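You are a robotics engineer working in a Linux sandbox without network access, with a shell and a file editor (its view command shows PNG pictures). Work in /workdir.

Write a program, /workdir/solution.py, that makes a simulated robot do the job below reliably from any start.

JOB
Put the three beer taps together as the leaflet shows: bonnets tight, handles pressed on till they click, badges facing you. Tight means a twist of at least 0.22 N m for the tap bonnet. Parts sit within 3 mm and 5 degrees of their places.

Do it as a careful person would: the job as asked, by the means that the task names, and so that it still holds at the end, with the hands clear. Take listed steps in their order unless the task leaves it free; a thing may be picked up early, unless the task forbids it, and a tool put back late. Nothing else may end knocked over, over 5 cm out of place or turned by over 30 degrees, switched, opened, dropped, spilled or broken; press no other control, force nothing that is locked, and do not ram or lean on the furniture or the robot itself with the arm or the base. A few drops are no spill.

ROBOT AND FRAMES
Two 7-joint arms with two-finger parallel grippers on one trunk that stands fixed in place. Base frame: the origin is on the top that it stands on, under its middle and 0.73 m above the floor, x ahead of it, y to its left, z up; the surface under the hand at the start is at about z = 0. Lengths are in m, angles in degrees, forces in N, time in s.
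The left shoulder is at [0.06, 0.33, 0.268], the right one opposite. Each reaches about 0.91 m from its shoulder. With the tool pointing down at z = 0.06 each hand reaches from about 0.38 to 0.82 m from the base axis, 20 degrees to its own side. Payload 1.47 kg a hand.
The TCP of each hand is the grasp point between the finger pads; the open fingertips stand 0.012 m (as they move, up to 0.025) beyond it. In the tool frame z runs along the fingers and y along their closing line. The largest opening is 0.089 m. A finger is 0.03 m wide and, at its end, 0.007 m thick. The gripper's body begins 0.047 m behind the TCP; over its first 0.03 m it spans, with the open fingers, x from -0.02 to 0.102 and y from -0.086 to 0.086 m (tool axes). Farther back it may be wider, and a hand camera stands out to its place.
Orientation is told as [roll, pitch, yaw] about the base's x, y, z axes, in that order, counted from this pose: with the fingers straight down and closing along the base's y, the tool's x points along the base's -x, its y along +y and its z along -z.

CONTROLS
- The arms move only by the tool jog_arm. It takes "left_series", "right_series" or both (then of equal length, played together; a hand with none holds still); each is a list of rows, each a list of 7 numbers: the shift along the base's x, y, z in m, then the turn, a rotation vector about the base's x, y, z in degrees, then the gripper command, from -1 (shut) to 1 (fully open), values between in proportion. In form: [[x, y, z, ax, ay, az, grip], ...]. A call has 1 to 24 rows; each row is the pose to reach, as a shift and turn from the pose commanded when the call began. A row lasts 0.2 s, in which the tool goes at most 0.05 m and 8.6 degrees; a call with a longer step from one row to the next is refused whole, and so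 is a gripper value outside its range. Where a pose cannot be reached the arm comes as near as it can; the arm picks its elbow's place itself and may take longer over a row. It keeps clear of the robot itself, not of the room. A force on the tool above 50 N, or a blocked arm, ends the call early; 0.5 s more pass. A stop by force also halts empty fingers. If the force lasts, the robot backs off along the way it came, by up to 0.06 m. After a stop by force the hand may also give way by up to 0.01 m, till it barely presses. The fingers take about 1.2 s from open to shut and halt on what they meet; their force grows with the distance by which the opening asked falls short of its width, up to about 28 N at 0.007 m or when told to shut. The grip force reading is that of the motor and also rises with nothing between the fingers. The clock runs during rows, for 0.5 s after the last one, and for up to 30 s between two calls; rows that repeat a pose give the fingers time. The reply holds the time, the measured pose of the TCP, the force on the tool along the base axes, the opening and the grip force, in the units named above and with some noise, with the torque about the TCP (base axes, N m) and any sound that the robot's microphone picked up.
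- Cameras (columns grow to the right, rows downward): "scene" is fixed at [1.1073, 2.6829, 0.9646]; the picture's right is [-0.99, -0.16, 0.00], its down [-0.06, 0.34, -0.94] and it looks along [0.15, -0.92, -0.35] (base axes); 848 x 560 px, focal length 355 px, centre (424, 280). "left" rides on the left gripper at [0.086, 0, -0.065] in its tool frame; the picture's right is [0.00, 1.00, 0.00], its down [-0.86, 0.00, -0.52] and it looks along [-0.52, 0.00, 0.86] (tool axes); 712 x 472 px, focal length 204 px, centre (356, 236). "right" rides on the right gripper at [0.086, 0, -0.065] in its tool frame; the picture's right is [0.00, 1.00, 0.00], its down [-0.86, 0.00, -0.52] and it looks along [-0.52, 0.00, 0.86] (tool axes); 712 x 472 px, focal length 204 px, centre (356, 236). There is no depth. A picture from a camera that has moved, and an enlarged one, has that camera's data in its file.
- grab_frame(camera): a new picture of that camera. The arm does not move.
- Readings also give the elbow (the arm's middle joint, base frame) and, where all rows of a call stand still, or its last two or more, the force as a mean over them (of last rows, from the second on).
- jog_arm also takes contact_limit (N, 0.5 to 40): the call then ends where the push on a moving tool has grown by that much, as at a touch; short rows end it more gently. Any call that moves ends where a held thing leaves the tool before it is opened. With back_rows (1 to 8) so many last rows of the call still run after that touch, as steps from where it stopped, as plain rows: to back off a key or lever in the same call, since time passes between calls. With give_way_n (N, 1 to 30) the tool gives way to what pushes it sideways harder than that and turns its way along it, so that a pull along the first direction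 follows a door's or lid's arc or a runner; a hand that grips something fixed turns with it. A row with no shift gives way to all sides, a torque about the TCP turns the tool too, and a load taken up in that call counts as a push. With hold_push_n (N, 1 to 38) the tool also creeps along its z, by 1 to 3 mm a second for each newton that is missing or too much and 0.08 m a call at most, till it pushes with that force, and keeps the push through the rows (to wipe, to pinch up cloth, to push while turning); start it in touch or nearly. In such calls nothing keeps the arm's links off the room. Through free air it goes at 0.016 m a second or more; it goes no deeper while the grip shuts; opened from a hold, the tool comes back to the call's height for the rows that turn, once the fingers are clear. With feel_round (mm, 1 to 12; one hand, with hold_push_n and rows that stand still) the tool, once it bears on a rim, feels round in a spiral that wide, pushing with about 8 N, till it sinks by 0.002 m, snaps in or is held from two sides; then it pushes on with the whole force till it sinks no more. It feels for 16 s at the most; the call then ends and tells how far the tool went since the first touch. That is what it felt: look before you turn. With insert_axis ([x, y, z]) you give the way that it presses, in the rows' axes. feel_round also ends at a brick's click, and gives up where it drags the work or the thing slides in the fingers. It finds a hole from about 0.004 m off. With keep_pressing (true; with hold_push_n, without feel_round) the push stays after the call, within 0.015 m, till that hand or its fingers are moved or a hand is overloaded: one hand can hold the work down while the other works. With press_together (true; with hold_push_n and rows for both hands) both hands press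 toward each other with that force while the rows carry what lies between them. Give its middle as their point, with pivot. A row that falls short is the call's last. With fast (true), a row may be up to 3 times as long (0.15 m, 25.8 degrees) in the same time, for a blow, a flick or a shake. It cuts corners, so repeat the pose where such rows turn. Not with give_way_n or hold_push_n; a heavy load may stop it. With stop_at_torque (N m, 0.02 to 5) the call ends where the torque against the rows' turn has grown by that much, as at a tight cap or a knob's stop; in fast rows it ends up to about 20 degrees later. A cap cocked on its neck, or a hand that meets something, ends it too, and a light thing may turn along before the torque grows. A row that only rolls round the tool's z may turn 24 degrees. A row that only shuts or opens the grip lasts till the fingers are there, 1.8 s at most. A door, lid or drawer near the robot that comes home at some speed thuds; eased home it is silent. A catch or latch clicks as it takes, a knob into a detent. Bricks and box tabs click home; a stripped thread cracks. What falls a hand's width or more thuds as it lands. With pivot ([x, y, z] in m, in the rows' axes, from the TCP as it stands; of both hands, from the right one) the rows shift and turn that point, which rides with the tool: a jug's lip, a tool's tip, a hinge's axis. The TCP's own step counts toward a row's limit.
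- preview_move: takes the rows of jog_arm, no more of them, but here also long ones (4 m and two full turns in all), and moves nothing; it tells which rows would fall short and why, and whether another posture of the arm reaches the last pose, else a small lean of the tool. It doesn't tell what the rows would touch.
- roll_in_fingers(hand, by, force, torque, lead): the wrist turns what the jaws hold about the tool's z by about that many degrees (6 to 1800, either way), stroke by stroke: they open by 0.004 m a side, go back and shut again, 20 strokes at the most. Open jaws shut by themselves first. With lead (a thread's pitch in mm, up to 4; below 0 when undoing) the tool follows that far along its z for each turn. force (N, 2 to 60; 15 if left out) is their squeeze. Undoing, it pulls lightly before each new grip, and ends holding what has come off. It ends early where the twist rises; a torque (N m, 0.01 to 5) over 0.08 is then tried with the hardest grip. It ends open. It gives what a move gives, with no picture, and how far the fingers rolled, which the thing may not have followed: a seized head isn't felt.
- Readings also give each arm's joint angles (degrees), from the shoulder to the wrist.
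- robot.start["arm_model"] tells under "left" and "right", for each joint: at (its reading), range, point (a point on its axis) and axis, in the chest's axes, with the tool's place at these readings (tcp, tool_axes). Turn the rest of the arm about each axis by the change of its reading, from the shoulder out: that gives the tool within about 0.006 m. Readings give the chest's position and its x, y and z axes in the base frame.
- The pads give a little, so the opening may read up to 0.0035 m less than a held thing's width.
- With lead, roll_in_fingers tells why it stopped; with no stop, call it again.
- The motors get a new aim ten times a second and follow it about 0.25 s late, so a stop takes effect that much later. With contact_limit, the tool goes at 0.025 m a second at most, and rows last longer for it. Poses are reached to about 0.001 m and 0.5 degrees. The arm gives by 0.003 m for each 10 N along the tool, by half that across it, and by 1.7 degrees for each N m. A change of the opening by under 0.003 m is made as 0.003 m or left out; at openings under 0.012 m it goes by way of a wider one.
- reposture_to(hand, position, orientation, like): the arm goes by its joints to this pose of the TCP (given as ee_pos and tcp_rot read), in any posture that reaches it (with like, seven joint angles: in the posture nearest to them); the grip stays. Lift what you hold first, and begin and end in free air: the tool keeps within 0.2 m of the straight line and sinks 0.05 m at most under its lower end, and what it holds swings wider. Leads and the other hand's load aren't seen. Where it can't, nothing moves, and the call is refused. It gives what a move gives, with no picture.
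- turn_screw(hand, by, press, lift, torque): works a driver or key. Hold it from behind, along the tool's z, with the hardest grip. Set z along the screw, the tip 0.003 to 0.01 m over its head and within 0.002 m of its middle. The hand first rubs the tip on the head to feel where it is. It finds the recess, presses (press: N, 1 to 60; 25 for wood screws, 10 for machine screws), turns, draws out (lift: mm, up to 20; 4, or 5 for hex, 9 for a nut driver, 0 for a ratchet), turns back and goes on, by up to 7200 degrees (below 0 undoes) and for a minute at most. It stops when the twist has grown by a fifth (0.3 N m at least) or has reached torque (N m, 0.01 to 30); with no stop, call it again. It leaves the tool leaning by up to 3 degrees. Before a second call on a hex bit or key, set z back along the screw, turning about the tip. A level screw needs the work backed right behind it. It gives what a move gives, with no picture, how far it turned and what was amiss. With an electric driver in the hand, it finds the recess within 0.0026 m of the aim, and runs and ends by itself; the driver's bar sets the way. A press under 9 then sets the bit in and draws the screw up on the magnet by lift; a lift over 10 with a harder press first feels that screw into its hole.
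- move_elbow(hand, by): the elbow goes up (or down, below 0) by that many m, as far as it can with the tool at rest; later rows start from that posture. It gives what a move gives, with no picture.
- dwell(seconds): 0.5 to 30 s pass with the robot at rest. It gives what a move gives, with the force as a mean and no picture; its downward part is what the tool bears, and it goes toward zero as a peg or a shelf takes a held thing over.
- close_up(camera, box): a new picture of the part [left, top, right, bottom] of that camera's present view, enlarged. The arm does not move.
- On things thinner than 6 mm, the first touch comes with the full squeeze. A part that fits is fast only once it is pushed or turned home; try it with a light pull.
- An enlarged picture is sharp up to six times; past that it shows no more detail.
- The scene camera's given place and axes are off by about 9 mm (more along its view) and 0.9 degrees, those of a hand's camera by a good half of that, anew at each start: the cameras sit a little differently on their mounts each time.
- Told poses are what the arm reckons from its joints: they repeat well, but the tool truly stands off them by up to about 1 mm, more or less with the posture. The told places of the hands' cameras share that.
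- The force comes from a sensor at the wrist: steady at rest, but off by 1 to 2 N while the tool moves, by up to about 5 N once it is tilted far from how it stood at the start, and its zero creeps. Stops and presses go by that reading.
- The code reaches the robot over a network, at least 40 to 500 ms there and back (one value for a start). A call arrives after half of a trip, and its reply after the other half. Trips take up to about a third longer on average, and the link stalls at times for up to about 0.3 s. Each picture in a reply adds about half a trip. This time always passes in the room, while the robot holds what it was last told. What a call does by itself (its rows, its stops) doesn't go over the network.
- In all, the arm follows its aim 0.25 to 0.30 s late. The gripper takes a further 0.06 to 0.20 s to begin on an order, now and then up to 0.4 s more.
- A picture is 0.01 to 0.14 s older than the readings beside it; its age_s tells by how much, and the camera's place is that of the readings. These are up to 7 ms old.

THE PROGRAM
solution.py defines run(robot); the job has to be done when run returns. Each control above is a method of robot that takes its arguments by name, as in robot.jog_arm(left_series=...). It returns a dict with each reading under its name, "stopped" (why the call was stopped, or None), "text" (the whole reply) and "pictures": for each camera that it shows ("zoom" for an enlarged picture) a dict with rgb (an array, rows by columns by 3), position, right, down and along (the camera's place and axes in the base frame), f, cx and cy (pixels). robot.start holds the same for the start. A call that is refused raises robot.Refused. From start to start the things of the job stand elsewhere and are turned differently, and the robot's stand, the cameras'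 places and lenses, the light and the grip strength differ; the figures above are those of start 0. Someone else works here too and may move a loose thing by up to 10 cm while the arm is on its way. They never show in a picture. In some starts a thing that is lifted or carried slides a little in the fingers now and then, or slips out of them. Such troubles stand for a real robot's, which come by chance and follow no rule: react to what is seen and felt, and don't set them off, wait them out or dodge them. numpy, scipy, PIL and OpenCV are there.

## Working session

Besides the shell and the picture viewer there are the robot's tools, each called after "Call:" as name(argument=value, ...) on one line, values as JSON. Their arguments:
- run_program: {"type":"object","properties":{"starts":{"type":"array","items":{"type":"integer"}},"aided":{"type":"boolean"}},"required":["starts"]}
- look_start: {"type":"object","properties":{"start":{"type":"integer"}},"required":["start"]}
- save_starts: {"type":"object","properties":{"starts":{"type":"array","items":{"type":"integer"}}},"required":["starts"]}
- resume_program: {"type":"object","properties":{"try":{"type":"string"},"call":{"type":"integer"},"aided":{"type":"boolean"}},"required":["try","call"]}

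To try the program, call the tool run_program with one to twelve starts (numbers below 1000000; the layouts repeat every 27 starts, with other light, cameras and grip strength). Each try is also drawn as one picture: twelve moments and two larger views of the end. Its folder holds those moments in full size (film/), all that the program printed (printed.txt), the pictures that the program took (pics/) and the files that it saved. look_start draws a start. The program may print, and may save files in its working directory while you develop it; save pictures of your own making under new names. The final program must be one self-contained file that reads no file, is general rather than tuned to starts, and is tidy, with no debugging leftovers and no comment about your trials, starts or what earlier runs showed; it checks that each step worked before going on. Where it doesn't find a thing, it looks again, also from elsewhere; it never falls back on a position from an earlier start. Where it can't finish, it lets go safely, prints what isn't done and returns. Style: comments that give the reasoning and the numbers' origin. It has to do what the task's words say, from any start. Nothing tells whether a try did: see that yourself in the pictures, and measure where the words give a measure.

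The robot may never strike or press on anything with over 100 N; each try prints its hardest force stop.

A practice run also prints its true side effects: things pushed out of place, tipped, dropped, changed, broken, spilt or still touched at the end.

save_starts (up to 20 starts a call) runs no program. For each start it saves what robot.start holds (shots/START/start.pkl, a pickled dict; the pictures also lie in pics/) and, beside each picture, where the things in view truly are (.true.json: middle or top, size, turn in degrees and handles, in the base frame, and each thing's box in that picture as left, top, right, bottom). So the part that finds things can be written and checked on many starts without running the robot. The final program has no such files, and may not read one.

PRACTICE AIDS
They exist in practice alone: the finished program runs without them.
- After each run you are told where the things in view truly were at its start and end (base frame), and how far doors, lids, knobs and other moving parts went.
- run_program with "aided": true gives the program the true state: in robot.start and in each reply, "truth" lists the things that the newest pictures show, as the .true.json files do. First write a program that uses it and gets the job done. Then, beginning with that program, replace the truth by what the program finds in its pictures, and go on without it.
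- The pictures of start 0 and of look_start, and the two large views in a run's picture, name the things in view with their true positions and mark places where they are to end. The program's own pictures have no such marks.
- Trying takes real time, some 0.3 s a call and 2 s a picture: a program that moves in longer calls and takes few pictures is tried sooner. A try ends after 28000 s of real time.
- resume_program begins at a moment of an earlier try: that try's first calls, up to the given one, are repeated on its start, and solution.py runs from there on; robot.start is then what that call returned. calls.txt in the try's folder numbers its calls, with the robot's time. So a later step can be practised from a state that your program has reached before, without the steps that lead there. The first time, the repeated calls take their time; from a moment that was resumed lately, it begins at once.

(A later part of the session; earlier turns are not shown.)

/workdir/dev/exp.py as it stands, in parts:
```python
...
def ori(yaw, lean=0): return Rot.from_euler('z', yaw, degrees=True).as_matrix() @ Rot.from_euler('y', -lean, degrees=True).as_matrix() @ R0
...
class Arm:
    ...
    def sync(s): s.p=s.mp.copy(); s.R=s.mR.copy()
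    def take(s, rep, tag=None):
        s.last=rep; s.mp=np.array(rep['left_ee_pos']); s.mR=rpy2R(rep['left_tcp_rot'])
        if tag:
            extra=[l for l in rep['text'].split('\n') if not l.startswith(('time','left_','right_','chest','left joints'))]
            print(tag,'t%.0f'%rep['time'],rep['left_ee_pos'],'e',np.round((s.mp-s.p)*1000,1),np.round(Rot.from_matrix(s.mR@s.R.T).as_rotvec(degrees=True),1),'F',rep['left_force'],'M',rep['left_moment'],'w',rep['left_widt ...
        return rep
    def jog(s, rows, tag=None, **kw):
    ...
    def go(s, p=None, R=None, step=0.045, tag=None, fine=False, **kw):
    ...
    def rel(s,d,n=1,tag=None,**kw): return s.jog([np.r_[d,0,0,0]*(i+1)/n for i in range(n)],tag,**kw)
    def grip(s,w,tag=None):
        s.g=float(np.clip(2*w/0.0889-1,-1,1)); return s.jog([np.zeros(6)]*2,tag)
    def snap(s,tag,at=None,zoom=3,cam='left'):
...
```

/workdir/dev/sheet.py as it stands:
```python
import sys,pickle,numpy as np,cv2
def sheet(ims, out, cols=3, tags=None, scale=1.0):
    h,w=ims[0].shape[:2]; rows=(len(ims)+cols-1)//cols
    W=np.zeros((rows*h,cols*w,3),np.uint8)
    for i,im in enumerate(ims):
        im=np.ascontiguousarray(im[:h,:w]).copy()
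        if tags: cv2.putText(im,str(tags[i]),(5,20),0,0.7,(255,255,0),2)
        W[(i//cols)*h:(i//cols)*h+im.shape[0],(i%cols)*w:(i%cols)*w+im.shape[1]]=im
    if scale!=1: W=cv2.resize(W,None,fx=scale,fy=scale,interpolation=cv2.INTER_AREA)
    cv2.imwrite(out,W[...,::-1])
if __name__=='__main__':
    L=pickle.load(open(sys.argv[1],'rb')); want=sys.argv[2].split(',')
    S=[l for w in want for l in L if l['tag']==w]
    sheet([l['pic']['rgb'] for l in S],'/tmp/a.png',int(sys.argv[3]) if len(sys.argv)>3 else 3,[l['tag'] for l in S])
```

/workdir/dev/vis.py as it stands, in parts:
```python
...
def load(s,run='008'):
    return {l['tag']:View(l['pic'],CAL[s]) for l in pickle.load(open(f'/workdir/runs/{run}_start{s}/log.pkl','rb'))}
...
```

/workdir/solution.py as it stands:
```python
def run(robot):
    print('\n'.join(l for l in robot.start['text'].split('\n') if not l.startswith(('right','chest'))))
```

View /tmp/a.png

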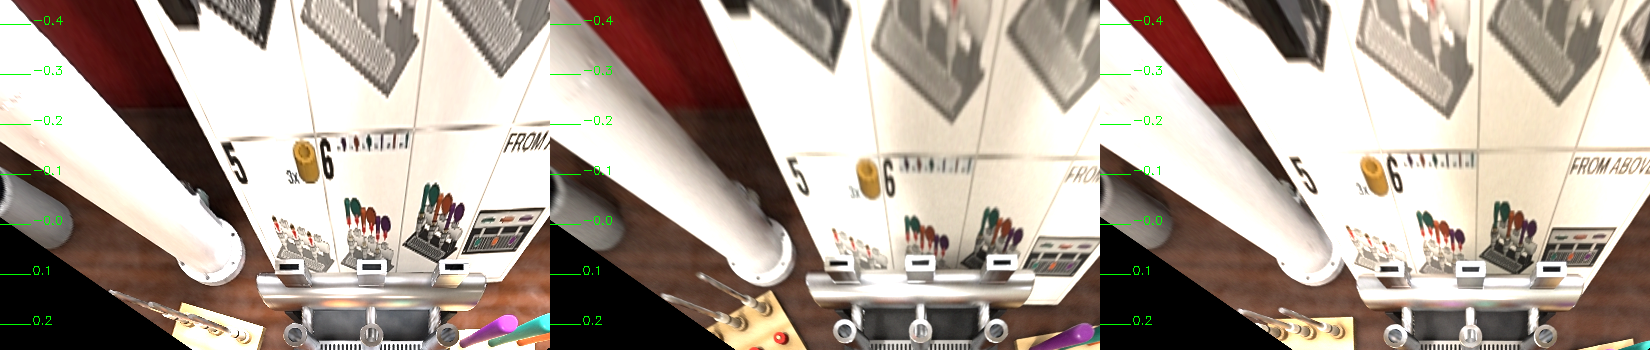

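```bash
cd /workdir; cat >> dev/exp.py <<'EOF'
def elbow_x(p,R):
    F=np.array(p)-0.247*R[:,2]-[.06,.33,.268]
    u=np.r_[F[:2],0]; u=u-R[:,2]*(u@R[:,2]); W=F-0.076*u/np.linalg.norm(u)
    rho=np.hypot(W[0],W[1]); d=np.linalg.norm(W)
    up=np.arctan2(W[2],rho)+np.arccos(np.clip((.2977**2+d*d-.3512**2)/(2*.2977*d),-1,1))
    return .06+.2977*np.cos(up)*W[0]/rho
EOF
cat dev/exp.py > solution.py; cat >> solution.py <<'EOF'
def run(robot):
    a=Arm(robot); T=np.array([.2602,.64])
    def el(): print('   elbow',a.last['left_elbow'],round(elbow_x(a.p,a.R),3),a.last['left_joint angles'])
    a.g=-0.3
    a.go([.3,.64,.30],ori(-100))
    R=ori(-180,15)
    a.go([.3,.42,.20],R); el()
    a.go([.227,.3985,.125],R); el(); a.go([.227,.3985,.088],R); el()
    a.grip(0,'shut'); a.rel([0,0,.035],4); a.go([.3,.42,.22],R); el()
    a.go([*T,.22],R); a.go([*T,.191],R,tag='hover')
    a.rel([0,0,-.012],6,'insert',contact_limit=4)
    for i in range(14):
        a.rel([0,0,-.003],2,contact_limit=20); a.jog([np.zeros(6)]*2,'push')
        if a.last['left_force'][2]<-25: break
    a.grip(.035,'open'); a.rel([0,0,.07],3); a.snap('piston',[*T,.13],4)
EOF
```

```text
(no output)
```

Call:
run_program(starts=[0], aided=true)

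```text
start 0: the program ran to its end; ended at 66 s after 41 calls; force stops 0; side effects: none; picture: runs/014_start0/film.png
truly, at the start (base frame, m): tap piston middle [0.196, 0.294, 0.047], turned 73.0 degrees; red seal middle [0.258, 0.275, 0.013], turned 73.0 degrees; brass collar middle [0.304, 0.822, 0.014], turned 92.0 degrees; teal badge middle [0.411, 0.732, 0.048], turned 84.0 degrees; tap piston middle [0.212, 0.346, 0.047], turned 73.0 degrees; red seal middle [0.274, 0.328, 0.013], turned 73.0 degrees; brass collar middle [0.303, 0.877, 0.014], turned 92.0 degrees; orange badge middle [0.392, 0.553, 0.048], turned 84.0 degrees; tap piston middle [0.227, 0.399, 0.047], turned 73.0 degrees; red seal middle [0.29, 0.38, 0.013], turned 73.0 degrees; brass collar middle [0.301, 0.932, 0.014], turned 92.0 degrees; purple badge middle [0.401, 0.642, 0.048], turned 84.0 degrees; tap bonnet middle [0.316, 0.252, 0.019], turned 73.0 degrees; teal tap handle middle [0.237, 0.875, 0.049], turned 92.0 degrees; tap bonnet middle [0.333, 0.31, 0.019], turned 73.0 degrees; orange tap handle middle [0.235, 0.93, 0.049], turned 92.0 degrees
truly, at the end (base frame, m): tap piston middle [0.196, 0.293, 0.047], turned 73.0 degrees; red seal middle [0.258, 0.275, 0.013], turned 73.0 degrees; brass collar middle [0.304, 0.822, 0.014], turned 92.0 degrees; teal badge middle [0.411, 0.732, 0.048], turned 84.0 degrees; tap piston middle [0.212, 0.346, 0.047], turned 73.0 degrees; red seal middle [0.274, 0.328, 0.013], turned 73.0 degrees; brass collar middle [0.303, 0.877, 0.014], turned 92.0 degrees; orange badge middle [0.392, 0.553, 0.048], turned 84.0 degrees; tap piston middle [0.261, 0.64, 0.114], turned 74.0 degrees; red seal middle [0.29,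 0.38, 0.013], turned 73.0 degrees; brass collar middle [0.301, 0.932, 0.014], turned 92.0 degrees; purple badge middle [0.401, 0.642, 0.048], turned 84.0 degrees; tap bonnet middle [0.316, 0.252, 0.019], turned 73.0 degrees; teal tap handle middle [0.237, 0.875, 0.049], turned 92.0 degrees; tap bonnet middle [0.333, 0.31, 0.019], turned 73.0 degrees; orange tap handle middle [0.235, 0.93, 0.049], turned 92.0 degrees
087 27.6 []
   elbow [-0.019, 0.2541, 0.5449] -0.037 [-36.0, -31.3, 16.5, 144.2, 3.0, 80.1, -23.8]
hover t20 [0.2604, 0.6401, 0.1912] e [0.2 0.1 0.2] [-0.2  0.  -0. ] F [0.1, -0.1, -0.5] M [-0.01, 0.01, -0.02] w 0.0087 27.7 []
insert t22 [0.2597, 0.6404, 0.1821] e [-0.5  0.4  0. ] [-0.2  0.1 -0. ] F [-0.3, 0.0, 0.3] M [0.01, 0.03, -0.02] w 0.0087 27.8 ["stopped in row 6 (left hand): the force on the tool changed by as much as was asked; 's line, as far along as the tool got"]
push t25 [0.2598, 0.6405, 0.1811] e [-0.4  0.5  2. ] [-0.3  0.1 -0. ] F [-1.3, -1.1, 4.7] M [-0.08, 0.09, -0.01] w 0.0087 27.9 []
push t28 [0.2597, 0.6406, 0.1787] e [-0.5  0.6  2.6] [-0.3  0.1 -0. ] F [-1.5, -1.1, 4.7] M [-0.11, 0.13, -0.02] w 0.0087 28.1 []
push t30 [0.2598, 0.6408, 0.1765] e [-0.4  0.8  3.4] [-0.1  0.2 -0.1] F [-2.7, -0.5, 6.4] M [-0.06, 0.16, -0.02] w 0.0087 27.7 []
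push t33 [0.2599, 0.6407, 0.174] e [-0.3  0.7  3.9] [-0.3  0.2 -0.1] F [-2.5, -2.0, 7.0] M [-0.15, 0.18, -0.02] w 0.0087 27.7 []
push t36 [0.2599, 0.6406, 0.1707] e [-0.3  0.6  3.6] [-0.1  0.1 -0.1] F [-2.5, 0.0, 7.3] M [-0.06, 0.14, -0.02] w 0.0087 28.0 []
push t39 [0.2601, 0.6404, 0.1677] e [-0.1  0.4  3.6] [-0.1  0.1 -0.1] F [-2.6, -0.5, 6.9] M [-0.02, 0.18, -0.02] w 0.0087 27.7 []
push t42 [0.2599, 0.6405, 0.1641] e [-0.3  0.5  3. ] [-0.1  0.1 -0.1] F [-2.8, -0.4, 6.8] M [-0.06, 0.16, 0.0] w 0.0087 27.7 []
push t44 [0.2601, 0.6405, 0.1613] e [-0.1  0.5  3.2] [-0.1  0.1 -0.1] F [-2.6, -0.4, 6.7] M [-0.04, 0.16, -0.02] w 0.0087 28.1 []
push t47 [0.2599, 0.6405, 0.1582] e [-0.3  0.5  3.1] [-0.1  0.1 -0.1] F [-2.8, -0.7, 6.5] M [-0.02, 0.16, -0.02] w 0.0087 28.1 []
push t50 [0.2599, 0.6404, 0.1555] e [-0.3  0.4  3.4] [-0.1  0.1 -0.1] F [-3.4, -1.0, 6.7] M [-0.02, 0.14, -0.02] w 0.0087 28.2 []
push t53 [0.2598, 0.6406, 0.1554] e [-0.4  0.6  6.3] [-0.3  0.1 -0. ] F [-5.3, -5.2, 13.8] M [-0.15, 0.13, -0.03] w 0.0087 28.1 []
push t56 [0.2599, 0.6405, 0.1554] e [-0.3  0.5  9.3] [-0.2  0.1 -0. ] F [-7.5, -5.5, 19.8] M [-0.2, 0.21, -0.03] w 0.0087 27.8 []
push t59 [0.2599, 0.6406, 0.1554] e [-0.3  0.6 12.3] [-0.2  0.1  0.1] F [-9.6, -8.2, 26.8] M [-0.25, 0.26, -0.03] w 0.0087 28.1 []
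push t61 [0.26, 0.6407, 0.1554] e [-0.2  0.7 15.3] [-0.2  0.1  0.1] F [-11.8, -10.6, 33.5] M [-0.33, 0.32, -0.02] w 0.0087 27.6 []
open t64 [0.2604, 0.6407, 0.1546] e [ 0.2  0.7 14.5] [-0.2  0.1 -0.1] F [-0.1, 0.0, -0.2] M [0.0, -0.01, -0.01] w 0.0347 0.1 []
   truth tap piston [0.261, 0.64, 0.114] [0.075, 0.152] yaw 74.0 tilt 1
```

```bash
cd /workdir; head -12 runs/014_start0/printed.txt | cut -c1-150; tail -1 runs/014_start0/calls.txt
```

```text
   elbow [-0.0139, 0.254, 0.546] -0.032 [-37.0, -30.4, 18.1, 146.8, 3.6, 76.5, -23.9]
   elbow [-0.0689, 0.2291, 0.517] -0.089 [-32.9, -43.0, 16.6, 167.6, 6.3, 68.4, -25.1]
   elbow [-0.0458, 0.2431, 0.5321] -0.062 [-32.7, -37.0, 18.0, 171.2, 6.9, 59.0, -23.9]
shut t12 [0.2263, 0.398, 0.0882] e [-0.7 -0.5  0.2] [-0.2  0.  -0. ] F [0.1, 0.4, 0.0] M [0.02, 0.01, -0.01] w 0.0087 27.6 []
   elbow [-0.019, 0.2541, 0.5449] -0.037 [-36.0, -31.3, 16.5, 144.2, 3.0, 80.1, -23.8]
hover t20 [0.2604, 0.6401, 0.1912] e [0.2 0.1 0.2] [-0.2  0.  -0. ] F [0.1, -0.1, -0.5] M [-0.01, 0.01, -0.02] w 0.0087 27.7 []
insert t22 [0.2597, 0.6404, 0.1821] e [-0.5  0.4  0. ] [-0.2  0.1 -0. ] F [-0.3, 0.0, 0.3] M [0.01, 0.03, -0.02] w 0.0087 27.8 ["stopped in row 6 (lef
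push t25 [0.2598, 0.6405, 0.1811] e [-0.4  0.5  2. ] [-0.3  0.1 -0. ] F [-1.3, -1.1, 4.7] M [-0.08, 0.09, -0.01] w 0.0087 27.9 []
push t28 [0.2597, 0.6406, 0.1787] e [-0.5  0.6  2.6] [-0.3  0.1 -0. ] F [-1.5, -1.1, 4.7] M [-0.11, 0.13, -0.02] w 0.0087 28.1 []
push t30 [0.2598, 0.6408, 0.1765] e [-0.4  0.8  3.4] [-0.1  0.2 -0.1] F [-2.7, -0.5, 6.4] M [-0.06, 0.16, -0.02] w 0.0087 27.7 []
push t33 [0.2599, 0.6407, 0.174] e [-0.3  0.7  3.9] [-0.3  0.2 -0.1] F [-2.5, -2.0, 7.0] M [-0.15, 0.18, -0.02] w 0.0087 27.7 []
push t36 [0.2599, 0.6406, 0.1707] e [-0.3  0.6  3.6] [-0.1  0.1 -0.1] F [-2.5, 0.0, 7.3] M [-0.06, 0.14, -0.02] w 0.0087 28.0 []
41 65.8 s close_up
```

```bash
cd /workdir; cat dev/exp.py > solution.py; cat >> solution.py <<'EOF'
def run(robot):
    a=Arm(robot,g=-0.22); T=np.array([.2605,.6402]); R=ori(-180,5)
    S=[.2739,.3272]
    a.go([*T,.22],R); a.go([.32,.40,.22],R); a.go([*S,.08],R); a.go([*S,.0355],R,tag='seal'); a.grip(.019,'grip')
    a.rel([0,0,.03],4,'lift'); a.go([.32,.40,.22],R); a.go([*T,.22],R); a.go([*T,.186],R,tag='over'); a.snap('seal1',a.p+[0,0,-.025],4)
    a.rel([0,0,-.012],6,'on',contact_limit=4)
    a.rel([0,0,-.05],10,'down',contact_limit=6); a.jog([np.zeros(6)]*2,'rest')
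    a.grip(.05,'open'); a.rel([0,0,.07],3); a.snap('seal2',[*T,.13],4)
    R=ori(-180,0); B=[.3333,.3094]
    a.go([*T,.22],R); a.go([.33,.40,.22],R); a.go([*B,.08],R); a.go([*B,.036],R,tag='bonnet'); a.grip(0,'grip')
    a.rel([0,0,.03],4,'lift'); a.go([.33,.40,.22],R); a.go([*T,.22],R); a.go([*T,.19],R,tag='over'); a.snap('bon1',a.p+[0,0,-.025],4)
    a.rel([0,0,-.07],14,'down',contact_limit=5); a.jog([np.zeros(6)]*2,'rest'); a.snap('bon2',a.p+[0,0,-.025],4)
EOF
```

```text
(no output)
```

Call:
resume_program(try="014_start0", call=41, aided=true)

```text
start 0: the program ran to its end; ended at 118 s after 29 calls; force stops 0; side effects: font bonnet is still touched; picture: runs/015_start0/film.png
truly, at the start (base frame, m): tap piston middle [0.196, 0.294, 0.047], turned 73.0 degrees; red seal middle [0.258, 0.275, 0.013], turned 73.0 degrees; brass collar middle [0.304, 0.822, 0.014], turned 92.0 degrees; teal badge middle [0.411, 0.732, 0.048], turned 84.0 degrees; tap piston middle [0.212, 0.346, 0.047], turned 73.0 degrees; red seal middle [0.274, 0.328, 0.013], turned 73.0 degrees; brass collar middle [0.303, 0.877, 0.014], turned 92.0 degrees; orange badge middle [0.392, 0.553, 0.048], turned 84.0 degrees; tap piston middle [0.227, 0.399, 0.047], turned 73.0 degrees; red seal middle [0.29, 0.38, 0.013], turned 73.0 degrees; brass collar middle [0.301, 0.932, 0.014], turned 92.0 degrees; purple badge middle [0.401, 0.642, 0.048], turned 84.0 degrees; tap bonnet middle [0.316, 0.252, 0.019], turned 73.0 degrees; teal tap handle middle [0.237, 0.875, 0.049], turned 92.0 degrees; tap bonnet middle [0.333, 0.31, 0.019], turned 73.0 degrees; orange tap handle middle [0.235, 0.93, 0.049], turned 92.0 degrees
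truly, at the end (base frame, m): tap piston middle [0.196, 0.293, 0.047], turned 73.0 degrees; red seal middle [0.258, 0.275, 0.013], turned 73.0 degrees; brass collar middle [0.304, 0.822, 0.014], turned 92.0 degrees; teal badge middle [0.411, 0.732, 0.048], turned 84.0 degrees; tap piston middle [0.212, 0.346, 0.047], turned 73.0 degrees; red seal middle [0.26, 0.64, 0.11], turned 73.0 degrees; brass collar middle [0.303, 0.877, 0.014], turned 92.0 degrees; orange badge middle [0.392, 0.553, 0.048], turned 84.0 degrees; tap piston middle [0.26, 0.64, 0.114], turned 74.0 degrees; red seal middle [0.29, 0.38, 0.013], turned 73.0 degrees; brass collar middle [0.301, 0.932, 0.014], turned 92.0 degrees; purple badge middle [0.401, 0.642, 0.048], turned 84.0 degrees; tap bonnet middle [0.316, 0.252, 0.019], turned 73.0 degrees; teal tap handle middle [0.237, 0.875, 0.049], turned 92.0 degrees; tap bonnet middle [0.26, 0.64, 0.116], turned 76.0 degrees; orange tap handle middle [0.235, 0.93, 0.049], turned 92.0 degrees
0213 18.1 []
lift t77 [0.2737, 0.3272, 0.0654] e [-0.2  0.  -0.1] [ 0.3 -0.2  0.1] F [0.0, -0.2, -0.3] M [0.03, -0.01, 0.01] w 0.0213 18.3 []
over t83 [0.2606, 0.6399, 0.1858] e [ 0.1 -0.3 -0.2] [ 0.  -0.2  0.1] F [-0.4, -0.1, -0.1] M [0.03, -0.06, 0.0] w 0.0213 18.5 []
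   truth red seal [0.261, 0.64, 0.162] [0.158, 0.167] yaw 73.0 tilt 0
   truth tap piston [0.261, 0.64, 0.114] [0.075, 0.152] yaw 74.0 tilt 1
on t86 [0.2602, 0.6402, 0.174] e [-0.3  0.   0. ] [ 0.  -0.3  0.1] F [0.1, 0.2, -0.1] M [-0.01, -0.04, -0.01] w 0.0213 18.3 []
down t89 [0.2608, 0.6405, 0.1328] e [0.3 0.3 0. ] [ 0.  -0.2  0.1] F [-0.1, -0.1, 0.2] M [-0.01, -0.01, 0.0] w 0.0213 18.2 ["stopped in row 10 (left hand): the force on the tool changed by as much as was asked; 's line, as far along as the tool got"]
rest t90 [0.2609, 0.6407, 0.133] e [0.4 0.5 0.2] [ 0.1 -0.3  0.1] F [-0.1, 0.0, -0.1] M [-0.01, -0.03, 0.0] w 0.0213 18.5 []
open t93 [0.2609, 0.6406, 0.133] e [0.4 0.4 0.2] [ 0.1 -0.2  0.1] F [-0.2, -0.3, -0.2] M [0.04, -0.03, -0.01] w 0.0496 0.1 []
   truth red seal [0.261, 0.64, 0.11] [0.105, 0.114] yaw 74.0 tilt 0
   truth tap piston [0.261, 0.64, 0.114] [0.075, 0.152] yaw 74.0 tilt 1
bonnet t102 [0.333, 0.3093, 0.0359] e [-0.3 -0.1 -0.1] [ 0.2 -0.1  0. ] F [-0.4, -0.1, -0.1] M [0.01, -0.07, 0.0] w 0.0496 0.1 []
grip t104 [0.3328, 0.3093, 0.0359] e [-0.5 -0.1 -0.1] [ 0.2 -0.1  0. ] F [0.0, 0.2, 0.0] M [-0.03, -0.03, 0.01] w 0.0347 27.6 []
lift t106 [0.3333, 0.3095, 0.0662] e [0.  0.1 0.2] [ 0.3 -0.2  0. ] F [-0.3, 0.1, -1.1] M [0.0, -0.05, 0.01] w 0.0347 28.0 []
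over t112 [0.2607, 0.64, 0.1899] e [ 0.2 -0.2 -0.1] [ 0.3 -0.1  0. ] F [-0.4, 0.0, -1.1] M [0.01, -0.06, 0.01] w 0.0347 27.8 []
   truth red seal [0.261, 0.64, 0.11] [0.105, 0.114] yaw 74.0 tilt 0
   truth tap piston [0.261, 0.64, 0.114] [0.075, 0.152] yaw 74.0 tilt 1
   truth tap bonnet [0.261, 0.64, 0.172] [0.162, 0.183] yaw 73.0 tilt 0
down t116 [0.2607, 0.6405, 0.1313] e [0.2 0.3 0. ] [ 0.3 -0.2  0. ] F [-2.1, -2.6, -1.4] M [-0.04, -0.04, 0.01] w 0.0347 27.8 ["stopped in row 13 (left hand): the force on the tool changed by as much as was asked; 's line, as far along as the tool got"]
rest t117 [0.2607, 0.6407, 0.1329] e [0.2 0.5 1.6] [ 0.3 -0.1  0. ] F [-0.3, 0.0, -0.9] M [-0.01, -0.06, 0.0] w 0.0347 28.1 []
   truth red seal [0.26, 0.64, 0.11] [0.105, 0.114] yaw 73.0 tilt 0
   truth tap piston [0.26, 0.64, 0.114] [0.075, 0.152] yaw 74.0 tilt 0
   truth tap bonnet [0.26, 0.64, 0.116] [0.106, 0.127] yaw 76.0 tilt 0
```

```bash
cd /workdir; head -5 runs/015_start0/printed.txt | cut -c1-150; tail -1 runs/015_start0/calls.txt;  python3 dev/sheet.py runs/015_start0/log.pkl seal1,seal2,bon1,bon2 2
```

```text
seal t73 [0.2735, 0.3274, 0.0358] e [-0.4  0.2  0.3] [ 0.3 -0.2  0.1] F [-0.3, -0.1, 0.1] M [0.02, -0.05, -0.01] w 0.0347 0.1 []
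grip t75 [0.2734, 0.3274, 0.0359] e [-0.5  0.2  0.4] [ 0.3 -0.2  0.1] F [-0.1, 0.0, 0.0] M [0.01, -0.02, 0.0] w 0.0213 18.1 []
lift t77 [0.2737, 0.3272, 0.0654] e [-0.2  0.  -0.1] [ 0.3 -0.2  0.1] F [0.0, -0.2, -0.3] M [0.03, -0.01, 0.01] w 0.0213 18.3 []
over t83 [0.2606, 0.6399, 0.1858] e [ 0.1 -0.3 -0.2] [ 0.  -0.2  0.1] F [-0.4, -0.1, -0.1] M [0.03, -0.06, 0.0] w 0.0213 18.5 []
   truth red seal [0.261, 0.64, 0.162] [0.158, 0.167] yaw 73.0 tilt 0
70 117.7 s close_up
```

View /tmp/a.png

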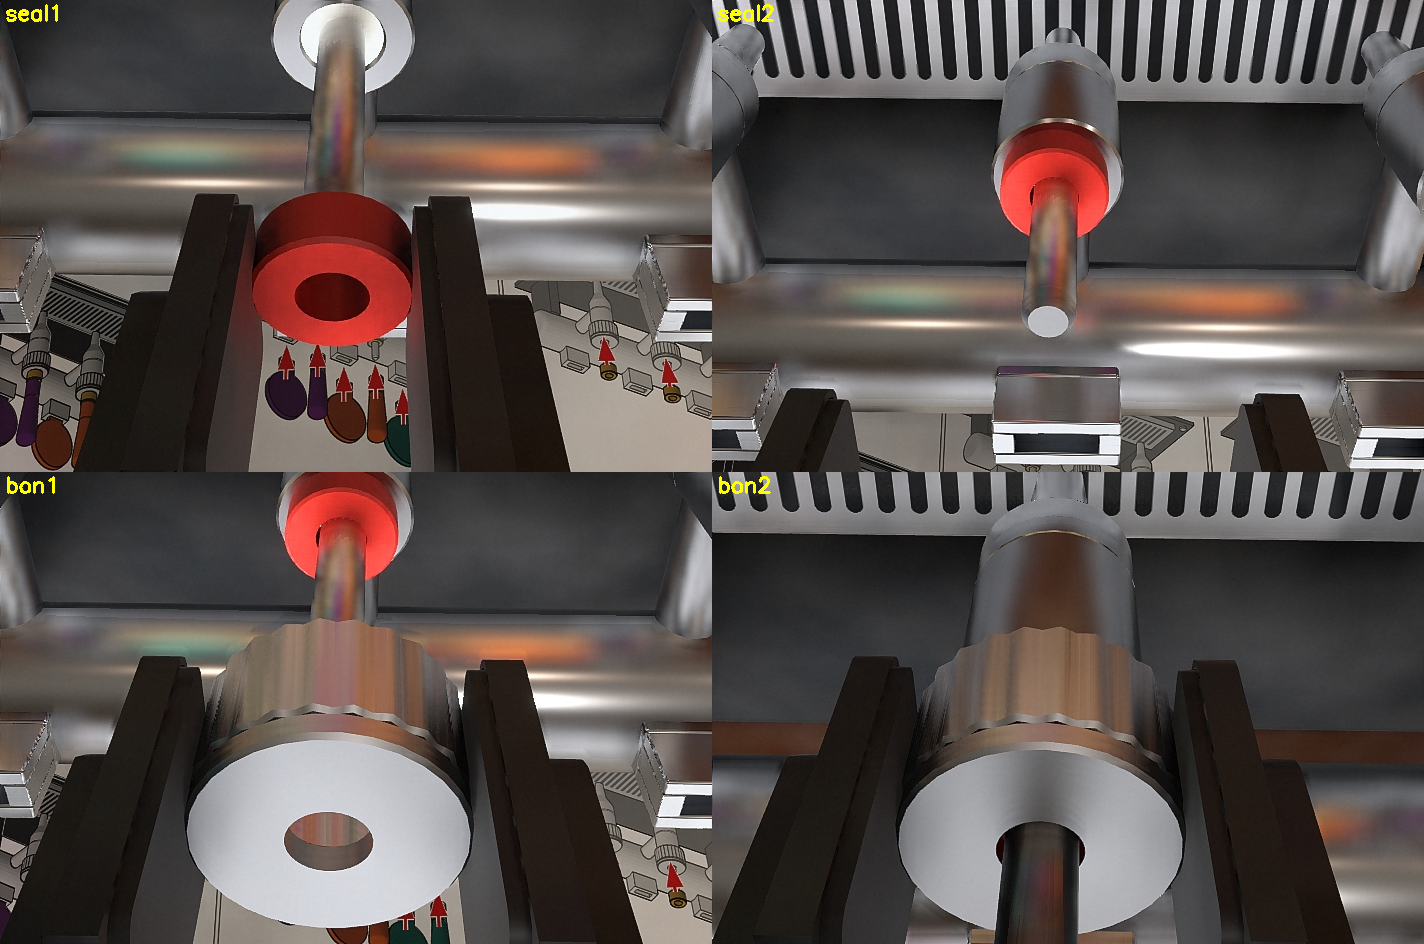

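```bash
cd /workdir; cat dev/exp.py > solution.py; cat >> solution.py <<'EOF'
def run(robot):
    a=Arm(robot,g=-1); T=np.array([.2605,.6402])
    a.jog([np.zeros(6)]*4,'press',hold_push_n=5)
    for i in range(2):
        a.jog([[0,0,0,0,0,-15*(k+1)] for k in range(6)],'turn',hold_push_n=5,stop_at_torque=0.3); a.snap('t%d'%i,a.p+[0,0,-.025],4)
    for i in range(3):
        r=robot.roll_in_fingers(hand='left',by=1080,force=25,torque=0.3,lead=2.0); a.take(r); a.sync(); a.take(r,'roll'); print(r['text'][-300:], [k for k in r if not k.startswith(('left_','right_'))])
        a.g=2*r['left_width']/0.0889-1
        a.snap('r%d'%i,a.p+[0,0,-.025],4)
        if 'twist' in r['text'] or 'torque' in r['text']: break
EOF
```

```text
(no output)
```

Call:
resume_program(try="015_start0", call=70, aided=true)

```text
start 0: the program ran to its end; ended at 220 s after 9 calls; force stops 0; side effects: pressed on window with the arm or base; picture: runs/016_start0/film.png
truly, at the start (base frame, m): tap piston middle [0.196, 0.294, 0.047], turned 73.0 degrees; red seal middle [0.258, 0.275, 0.013], turned 73.0 degrees; brass collar middle [0.304, 0.822, 0.014], turned 92.0 degrees; teal badge middle [0.411, 0.732, 0.048], turned 84.0 degrees; tap piston middle [0.212, 0.346, 0.047], turned 73.0 degrees; red seal middle [0.274, 0.328, 0.013], turned 73.0 degrees; brass collar middle [0.303, 0.877, 0.014], turned 92.0 degrees; orange badge middle [0.392, 0.553, 0.048], turned 84.0 degrees; tap piston middle [0.227, 0.399, 0.047], turned 73.0 degrees; red seal middle [0.29, 0.38, 0.013], turned 73.0 degrees; brass collar middle [0.301, 0.932, 0.014], turned 92.0 degrees; purple badge middle [0.401, 0.642, 0.048], turned 84.0 degrees; tap bonnet middle [0.316, 0.252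, 0.019], turned 73.0 degrees; teal tap handle middle [0.237, 0.875, 0.049], turned 92.0 degrees; tap bonnet middle [0.333, 0.31, 0.019], turned 73.0 degrees; orange tap handle middle [0.235, 0.93, 0.049], turned 92.0 degrees
truly, at the end (base frame, m): tap piston middle [0.196, 0.293, 0.047], turned 73.0 degrees; red seal middle [0.258, 0.275, 0.013], turned 73.0 degrees; brass collar middle [0.304, 0.822, 0.014], turned 92.0 degrees; teal badge middle [0.411, 0.732, 0.048], turned 84.0 degrees; tap piston middle [0.212, 0.346, 0.047], turned 73.0 degrees; red seal middle [0.26, 0.639, 0.109], turned 79.0 degrees; brass collar middle [0.303, 0.877, 0.014], turned 92.0 degrees; orange badge middle [0.392, 0.553, 0.048], turned 84.0 degrees; tap piston middle [0.26, 0.64, 0.114], turned 74.0 degrees; red seal middle [0.29, 0.38, 0.013], turned 73.0 degrees; brass collar middle [0.301, 0.932, 0.014], turned 92.0 degrees; purple badge middle [0.401, 0.642, 0.048], turned 84.0 degrees; tap bonnet middle [0.316, 0.252, 0.019], turned 73.0 degrees; teal tap handle middle [0.237, 0.875, 0.049], turned 92.0 degrees; tap bonnet middle [0.26, 0.64, 0.107], turned 59.0 degrees; orange tap handle middle [0.235, 0.93, 0.049], turned 92.0 degrees
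eft hand out of reach, approached as far as the arm can: row 6 (row 6: joint 7 at its end (1 is at the shoulder); short by 0.0 m and 6.0 degrees)', 'the left upper arm leant on something, up to 353 N', 'hardest press of base, trunk or arm so far: 346 N', 'stops so far: 1', 'stopped in row 6 (left hand): the arm was blocked (upper arm on something outside); the commanded pose is now the measured one']
   truth red seal [0.26, 0.64, 0.11] [0.105, 0.114] yaw 73.0 tilt 0
   truth tap piston [0.26, 0.64, 0.114] [0.075, 0.152] yaw 74.0 tilt 0
   truth tap bonnet [0.26, 0.64, 0.113] [0.102, 0.123] yaw -89.0 tilt 0
roll t193 [0.2609, 0.6407, 0.1258] e [0. 0. 0.] [0. 0. 0.] F [-0.3, -0.1, -0.2] M [0.01, -0.06, -0.01] w 0.0524 0.1 ['hardest press of base, trunk or arm so far: 346 N', 'stops so far: 1', 'fingers rolled: 880.0', 'strokes: 6']
ght_joint angles: [46.7, 9.1, 5.1, 82.5, -0.8, 88.4, -128.2]
right_elbow: [0.1241, -0.255, 0.549]
chest position: [-0.0001, -0.0, 0.2679]
chest axes: [[1.0, 0.0, 0.0], [0.0, 1.0, 0.0], [0.0, 0.0, 1.0]]
hardest press of base, trunk or arm so far: 346 N
stops so far: 1
fingers rolled: 880.0
strokes: 6 ['stopped', 'text', 'time', 'chest position', 'chest axes', 'hardest press of base, trunk or arm so far', 'stops so far', 'fingers rolled', 'strokes', 'truth', 'pictures']
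   truth red seal [0.26, 0.64, 0.11] [0.105, 0.114] yaw 73.0 tilt 0
   truth tap piston [0.26, 0.64, 0.114] [0.075, 0.152] yaw 74.0 tilt 0
   truth tap bonnet [0.26, 0.64, 0.108] [0.097, 0.118] yaw 112.0 tilt 0
roll t219 [0.2606, 0.6401, 0.125] e [0. 0. 0.] [0. 0. 0.] F [-0.4, -0.1, -0.2] M [0.02, -0.05, 0.0] w 0.0532 0.2 ['hardest press of base, trunk or arm so far: 346 N', 'stops so far: 1', 'fingers rolled: 53.0', 'strokes: 2', 'stopped: the twist at the wrist rose to the torque asked for']

right_elbow: [0.1241, -0.255, 0.549]
chest position: [-0.0001, -0.0, 0.2679]
chest axes: [[1.0, 0.0, 0.0], [0.0, 1.0, 0.0], [0.0, 0.0, 1.0]]
hardest press of base, trunk or arm so far: 346 N
stops so far: 1
fingers rolled: 53.0
strokes: 2
stopped: the twist at the wrist rose to the torque asked for ['stopped', 'text', 'time', 'chest position', 'chest axes', 'hardest press of base, trunk or arm so far', 'stops so far', 'fingers rolled', 'strokes', 'truth', 'pictures']
   truth red seal [0.26, 0.639, 0.109] [0.105, 0.114] yaw 79.0 tilt 0
   truth tap piston [0.26, 0.64, 0.114] [0.075, 0.152] yaw 74.0 tilt 0
   truth tap bonnet [0.26, 0.64, 0.107] [0.097, 0.118] yaw 59.0 tilt 0
```

```bash
cd /workdir; head -12 runs/016_start0/printed.txt | cut -c1-330; tail -10 runs/016_start0/calls.txt; python3 -c "
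import pickle
for l in pickle.load(open('runs/016_start0/log.pkl','rb')): print(l['tag'],l['arm']['left_joint angles'],l['arm']['left_elbow'],l['arm']['left_tcp_rot'],l['arm']['left_ee_pos'])"
```

```text
press t120 [0.2609, 0.6406, 0.1304] e [0. 0. 0.] [0. 0. 0.] F [-2.8, -3.2, 6.8] M [-0.07, -0.03, 0.01] w 0.0347 28.2 []
turn t122 [0.2604, 0.6401, 0.13] e [0. 0. 0.] [0. 0. 0.] F [-2.6, -2.3, 4.7] M [-0.03, -0.02, 0.04] w 0.0347 28.1 []
   truth red seal [0.26, 0.64, 0.11] [0.105, 0.114] yaw 73.0 tilt 0
   truth tap piston [0.26, 0.64, 0.114] [0.075, 0.152] yaw 74.0 tilt 0
   truth tap bonnet [0.26, 0.64, 0.113] [0.103, 0.124] yaw -13.0 tilt 0
turn t126 [0.2576, 0.6394, 0.1294] e [0. 0. 0.] [0. 0. 0.] F [-3.8, 11.2, -18.5] M [0.08, 0.0, 0.02] w 0.0347 27.8 ['left hand out of reach, approached as far as the arm can: row 6 (row 6: joint 7 at its end (1 is at the shoulder); short by 0.0 m and 6.0 degrees)', 'the left upper arm leant on something, up to 353 N', 'hardest p
   truth red seal [0.26, 0.64, 0.11] [0.105, 0.114] yaw 73.0 tilt 0
   truth tap piston [0.26, 0.64, 0.114] [0.075, 0.152] yaw 74.0 tilt 0
   truth tap bonnet [0.26, 0.64, 0.113] [0.102, 0.123] yaw -89.0 tilt 0
roll t193 [0.2609, 0.6407, 0.1258] e [0. 0. 0.] [0. 0. 0.] F [-0.3, -0.1, -0.2] M [0.01, -0.06, -0.01] w 0.0524 0.1 ['hardest press of base, trunk or arm so far: 346 N', 'stops so far: 1', 'fingers rolled: 880.0', 'strokes: 6']
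ght_joint angles: [46.7, 9.1, 5.1, 82.5, -0.8, 88.4, -128.2]
right_elbow: [0.1241, -0.255, 0.549]
70 117.7 s close_up
71 119.7 s jog_arm
72 121.9 s jog_arm
73 122.3 s close_up
74 126.3 s jog_arm
75 126.7 s close_up
76 192.8 s roll_in_fingers
77 193.2 s close_up
78 219.0 s roll_in_fingers
79 219.4 s close_up
t0 [-34.1, -11.6, -23.2, 146.0, -6.2, 44.9, -142.3] [0.0389, 0.3399, 0.565] [-0.1, 0.0, 90.0] [0.2604, 0.6401, 0.13]
t1 [32.4, -70.8, -74.8, 139.1, -66.3, 86.9, -170.6] [-0.143, 0.5189, 0.3782] [0.4, 1.8, 16.3] [0.2576, 0.6394, 0.1294]
r0 [12.8, -25.3, -68.4, 143.9, -32.2, 51.4, -175.0] [-0.034, 0.401, 0.5411] [1.0, 1.0, 36.9] [0.2609, 0.6407, 0.1258]
r1 [-19.0, -12.2, -37.7, 145.6, -11.8, 45.2, -12.8] [0.0301, 0.3538, 0.563] [-0.7, -0.8, -145.2] [0.2606, 0.6401, 0.125]
```

```bash
cd /workdir; cat dev/exp.py > solution.py; cat >> solution.py <<'EOF'
def run(robot):
    a=Arm(robot,g=-1); T=np.array([.2605,.6402])
    def el(): print('   elbow',a.last['left_elbow'],a.last['left_joint angles'])
    def turn(deg,step,tag=None,**kw):
        n=int(np.ceil(abs(deg)/step)); return a.jog([[0,0,0,0,0,deg*(k+1)/n] for k in range(n)],tag,**kw)
    a.jog([np.zeros(6)]*4,'press',hold_push_n=4)
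    turn(-50,20,'turn',hold_push_n=4,stop_at_torque=0.2)
    for i in range(4):
        a.grip(.048); turn(210,23); a.grip(0)
        turn(-210,20,'turn',hold_push_n=4,stop_at_torque=0.2); el()
    a.grip(.048); turn(210,23); a.grip(0)
    for i in range(21):
        turn(-10,5,hold_push_n=3); a.jog([np.zeros(6)]*2)
        print(i,a.last['left_ee_pos'][2],a.last['left_moment'],a.last['left_force'],a.last['left_width'])
        if a.last['left_moment'][2]>0.36: break
    a.snap('t',a.p+[0,0,-.025],4)
    a.grip(.048,'open'); a.rel([0,0,.07],3)
EOF
```

```text
(no output)
```

Call:
resume_program(try="015_start0", call=70, aided=true)

```text
start 0: the program ran to its end; ended at 233 s after 66 calls; force stops 0; side effects: none; picture: runs/017_start0/film.png
truly, at the start (base frame, m): tap piston middle [0.196, 0.294, 0.047], turned 73.0 degrees; red seal middle [0.258, 0.275, 0.013], turned 73.0 degrees; brass collar middle [0.304, 0.822, 0.014], turned 92.0 degrees; teal badge middle [0.411, 0.732, 0.048], turned 84.0 degrees; tap piston middle [0.212, 0.346, 0.047], turned 73.0 degrees; red seal middle [0.274, 0.328, 0.013], turned 73.0 degrees; brass collar middle [0.303, 0.877, 0.014], turned 92.0 degrees; orange badge middle [0.392, 0.553, 0.048], turned 84.0 degrees; tap piston middle [0.227, 0.399, 0.047], turned 73.0 degrees; red seal middle [0.29, 0.38, 0.013], turned 73.0 degrees; brass collar middle [0.301, 0.932, 0.014], turned 92.0 degrees; purple badge middle [0.401, 0.642, 0.048], turned 84.0 degrees; tap bonnet middle [0.316, 0.252, 0.019], turned 73.0 degrees; teal tap handle middle [0.237, 0.875, 0.049], turned 92.0 degrees; tap bonnet middle [0.333, 0.31, 0.019], turned 73.0 degrees; orange tap handle middle [0.235, 0.93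, 0.049], turned 92.0 degrees
truly, at the end (base frame, m): tap piston middle [0.196, 0.293, 0.047], turned 73.0 degrees; red seal middle [0.258, 0.275, 0.013], turned 73.0 degrees; brass collar middle [0.304, 0.822, 0.014], turned 92.0 degrees; teal badge middle [0.411, 0.732, 0.048], turned 84.0 degrees; tap piston middle [0.212, 0.346, 0.047], turned 73.0 degrees; red seal middle [0.26, 0.64, 0.11], turned 72.0 degrees; brass collar middle [0.303, 0.877, 0.014], turned 92.0 degrees; orange badge middle [0.392, 0.553, 0.048], turned 84.0 degrees; tap piston middle [0.26, 0.64, 0.114], turned 74.0 degrees; red seal middle [0.29, 0.38, 0.013], turned 73.0 degrees; brass collar middle [0.301, 0.932, 0.014], turned 92.0 degrees; purple badge middle [0.401, 0.642, 0.048], turned 84.0 degrees; tap bonnet middle [0.316, 0.252, 0.019], turned 73.0 degrees; teal tap handle middle [0.237, 0.875, 0.049], turned 92.0 degrees; tap bonnet middle [0.26, 0.64, 0.108], turned 61.0 degrees; orange tap handle middle [0.235, 0.93, 0.049], turned 92.0 degrees
 t120 [0.2612, 0.6407, 0.1326] e [0. 0. 0.] [0. 0. 0.] F [0.0, 0.5, 2.7] M [-0.01, -0.07, 0.01] w 0.0347 28.2 []
turn t121 [0.2604, 0.6401, 0.1302] e [0. 0. 0.] [0. 0. 0.] F [-1.5, -1.8, 4.6] M [-0.02, 0.0, 0.03] w 0.0347 27.9 []
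turn t132 [0.2605, 0.6399, 0.1266] e [0. 0. 0.] [0. 0. 0.] F [-2.8, -1.8, 4.5] M [-0.01, -0.09, 0.03] w 0.0347 28.0 []
   elbow [0.04, 0.3419, 0.5648] [-33.6, -11.2, -23.6, 146.2, -6.4, 44.3, -102.4]
turn t143 [0.2603, 0.6398, 0.1235] e [0. 0. 0.] [0. 0. 0.] F [-1.9, -2.3, 4.8] M [0.05, -0.02, 0.05] w 0.0347 27.6 []
   elbow [0.0381, 0.3451, 0.5641] [-29.9, -11.3, -27.4, 146.6, -7.5, 43.4, -101.6]
turn t153 [0.2603, 0.6403, 0.1204] e [0. 0. 0.] [0. 0. 0.] F [-1.0, -0.9, 2.9] M [0.04, -0.04, 0.03] w 0.0347 28.3 []
   elbow [0.038, 0.348, 0.564] [-27.3, -10.9, -30.0, 146.6, -8.0, 43.1, -100.9]
turn t163 [0.2603, 0.64, 0.1178] e [0. 0. 0.] [0. 0. 0.] F [0.8, -0.3, 1.7] M [0.04, -0.04, -0.03] w 0.0347 27.7 []
   elbow [0.0382, 0.3501, 0.5641] [-25.5, -10.8, -31.9, 146.8, -8.4, 42.5, -100.9]
0 0.1165 [0.0, -0.04, 0.0] [-2.0, -2.1, 4.5] 0.0347
1 0.1165 [0.01, -0.04, 0.04] [-0.9, -1.2, 2.5] 0.0347
2 0.1164 [0.02, 0.0, -0.02] [-1.0, -1.1, 2.4] 0.0347
3 0.1164 [0.04, 0.0, -0.01] [-1.0, -1.2, 2.4] 0.0347
4 0.1163 [0.01, -0.03, 0.0] [-1.0, -1.0, 2.7] 0.0347
5 0.1163 [0.05, -0.07, 0.0] [-1.4, -1.0, 2.7] 0.0347
6 0.1162 [0.07, -0.01, -0.02] [-1.0, -1.3, 2.8] 0.0347
7 0.116 [0.07, -0.01, -0.02] [-1.3, -1.1, 2.9] 0.0347
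8 0.116 [0.01, -0.04, -0.03] [-0.7, -1.3, 2.8] 0.0347
9 0.1159 [0.03, -0.05, 0.03] [-1.5, -0.9, 2.8] 0.0347
10 0.1159 [0.02, -0.07, 0.02] [-0.8, -1.2, 2.9] 0.0347
11 0.1158 [0.02, -0.06, 0.02] [-1.6, -0.8, 2.7] 0.0347
12 0.1158 [0.01, -0.03, 0.01] [-1.0, -1.3, 2.9] 0.0347
13 0.1157 [0.0, 0.12, -0.02] [-0.6, -0.1, 2.9] 0.0347
14 0.1157 [0.0, -0.04, 0.01] [-0.7, -0.9, 2.8] 0.0347
15 0.1156 [0.01, -0.08, -0.04] [-0.8, -1.0, 2.8] 0.0347
16 0.1156 [-0.03, -0.18, 0.01] [-1.3, -1.1, 3.1] 0.0347
17 0.1155 [0.06, -0.19, 0.0] [-0.7, -1.4, 2.6] 0.0347
18 0.1155 [0.09, -0.11, -0.02] [-1.2, -0.5, 2.7] 0.0347
19 0.1155 [0.19, 0.08, 0.14] [0.5, 0.2, 1.6] 0.0344
20 0.1153 [0.02, -0.2, 0.25] [-2.3, -0.6, 1.5] 0.0353
   truth red seal [0.26, 0.64, 0.11] [0.105, 0.114] yaw 72.0 tilt 0
   truth tap piston [0.26, 0.64, 0.114] [0.075, 0.152] yaw 74.0 tilt 0
   truth tap bonnet [0.26, 0.64, 0.108] [0.097, 0.118] yaw 61.0 tilt 0
open t232 [0.2603, 0.6401, 0.1151] e [ 0.1 -0.1 -0.2] [ 0. -0. -1.] F [-0.3, -0.2, -0.4] M [0.04, -0.06, 0.0] w 0.0484 0.0 []
```

```bash
cd /workdir; d=$(ls -d runs/* | tail -1); head -10 $d/printed.txt | cut -c1-140; tail -1 $d/calls.txt; echo $d
```

```text
press t120 [0.2612, 0.6407, 0.1326] e [0. 0. 0.] [0. 0. 0.] F [0.0, 0.5, 2.7] M [-0.01, -0.07, 0.01] w 0.0347 28.2 []
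turn t121 [0.2604, 0.6401, 0.1302] e [0. 0. 0.] [0. 0. 0.] F [-1.5, -1.8, 4.6] M [-0.02, 0.0, 0.03] w 0.0347 27.9 []
turn t132 [0.2605, 0.6399, 0.1266] e [0. 0. 0.] [0. 0. 0.] F [-2.8, -1.8, 4.5] M [-0.01, -0.09, 0.03] w 0.0347 28.0 []
   elbow [0.04, 0.3419, 0.5648] [-33.6, -11.2, -23.6, 146.2, -6.4, 44.3, -102.4]
turn t143 [0.2603, 0.6398, 0.1235] e [0. 0. 0.] [0. 0. 0.] F [-1.9, -2.3, 4.8] M [0.05, -0.02, 0.05] w 0.0347 27.6 []
   elbow [0.0381, 0.3451, 0.5641] [-29.9, -11.3, -27.4, 146.6, -7.5, 43.4, -101.6]
turn t153 [0.2603, 0.6403, 0.1204] e [0. 0. 0.] [0. 0. 0.] F [-1.0, -0.9, 2.9] M [0.04, -0.04, 0.03] w 0.0347 28.3 []
   elbow [0.038, 0.348, 0.564] [-27.3, -10.9, -30.0, 146.6, -8.0, 43.1, -100.9]
turn t163 [0.2603, 0.64, 0.1178] e [0. 0. 0.] [0. 0. 0.] F [0.8, -0.3, 1.7] M [0.04, -0.04, -0.03] w 0.0347 27.7 []
   elbow [0.0382, 0.3501, 0.5641] [-25.5, -10.8, -31.9, 146.8, -8.4, 42.5, -100.9]
136 233.0 s jog_arm
runs/017_start0
```

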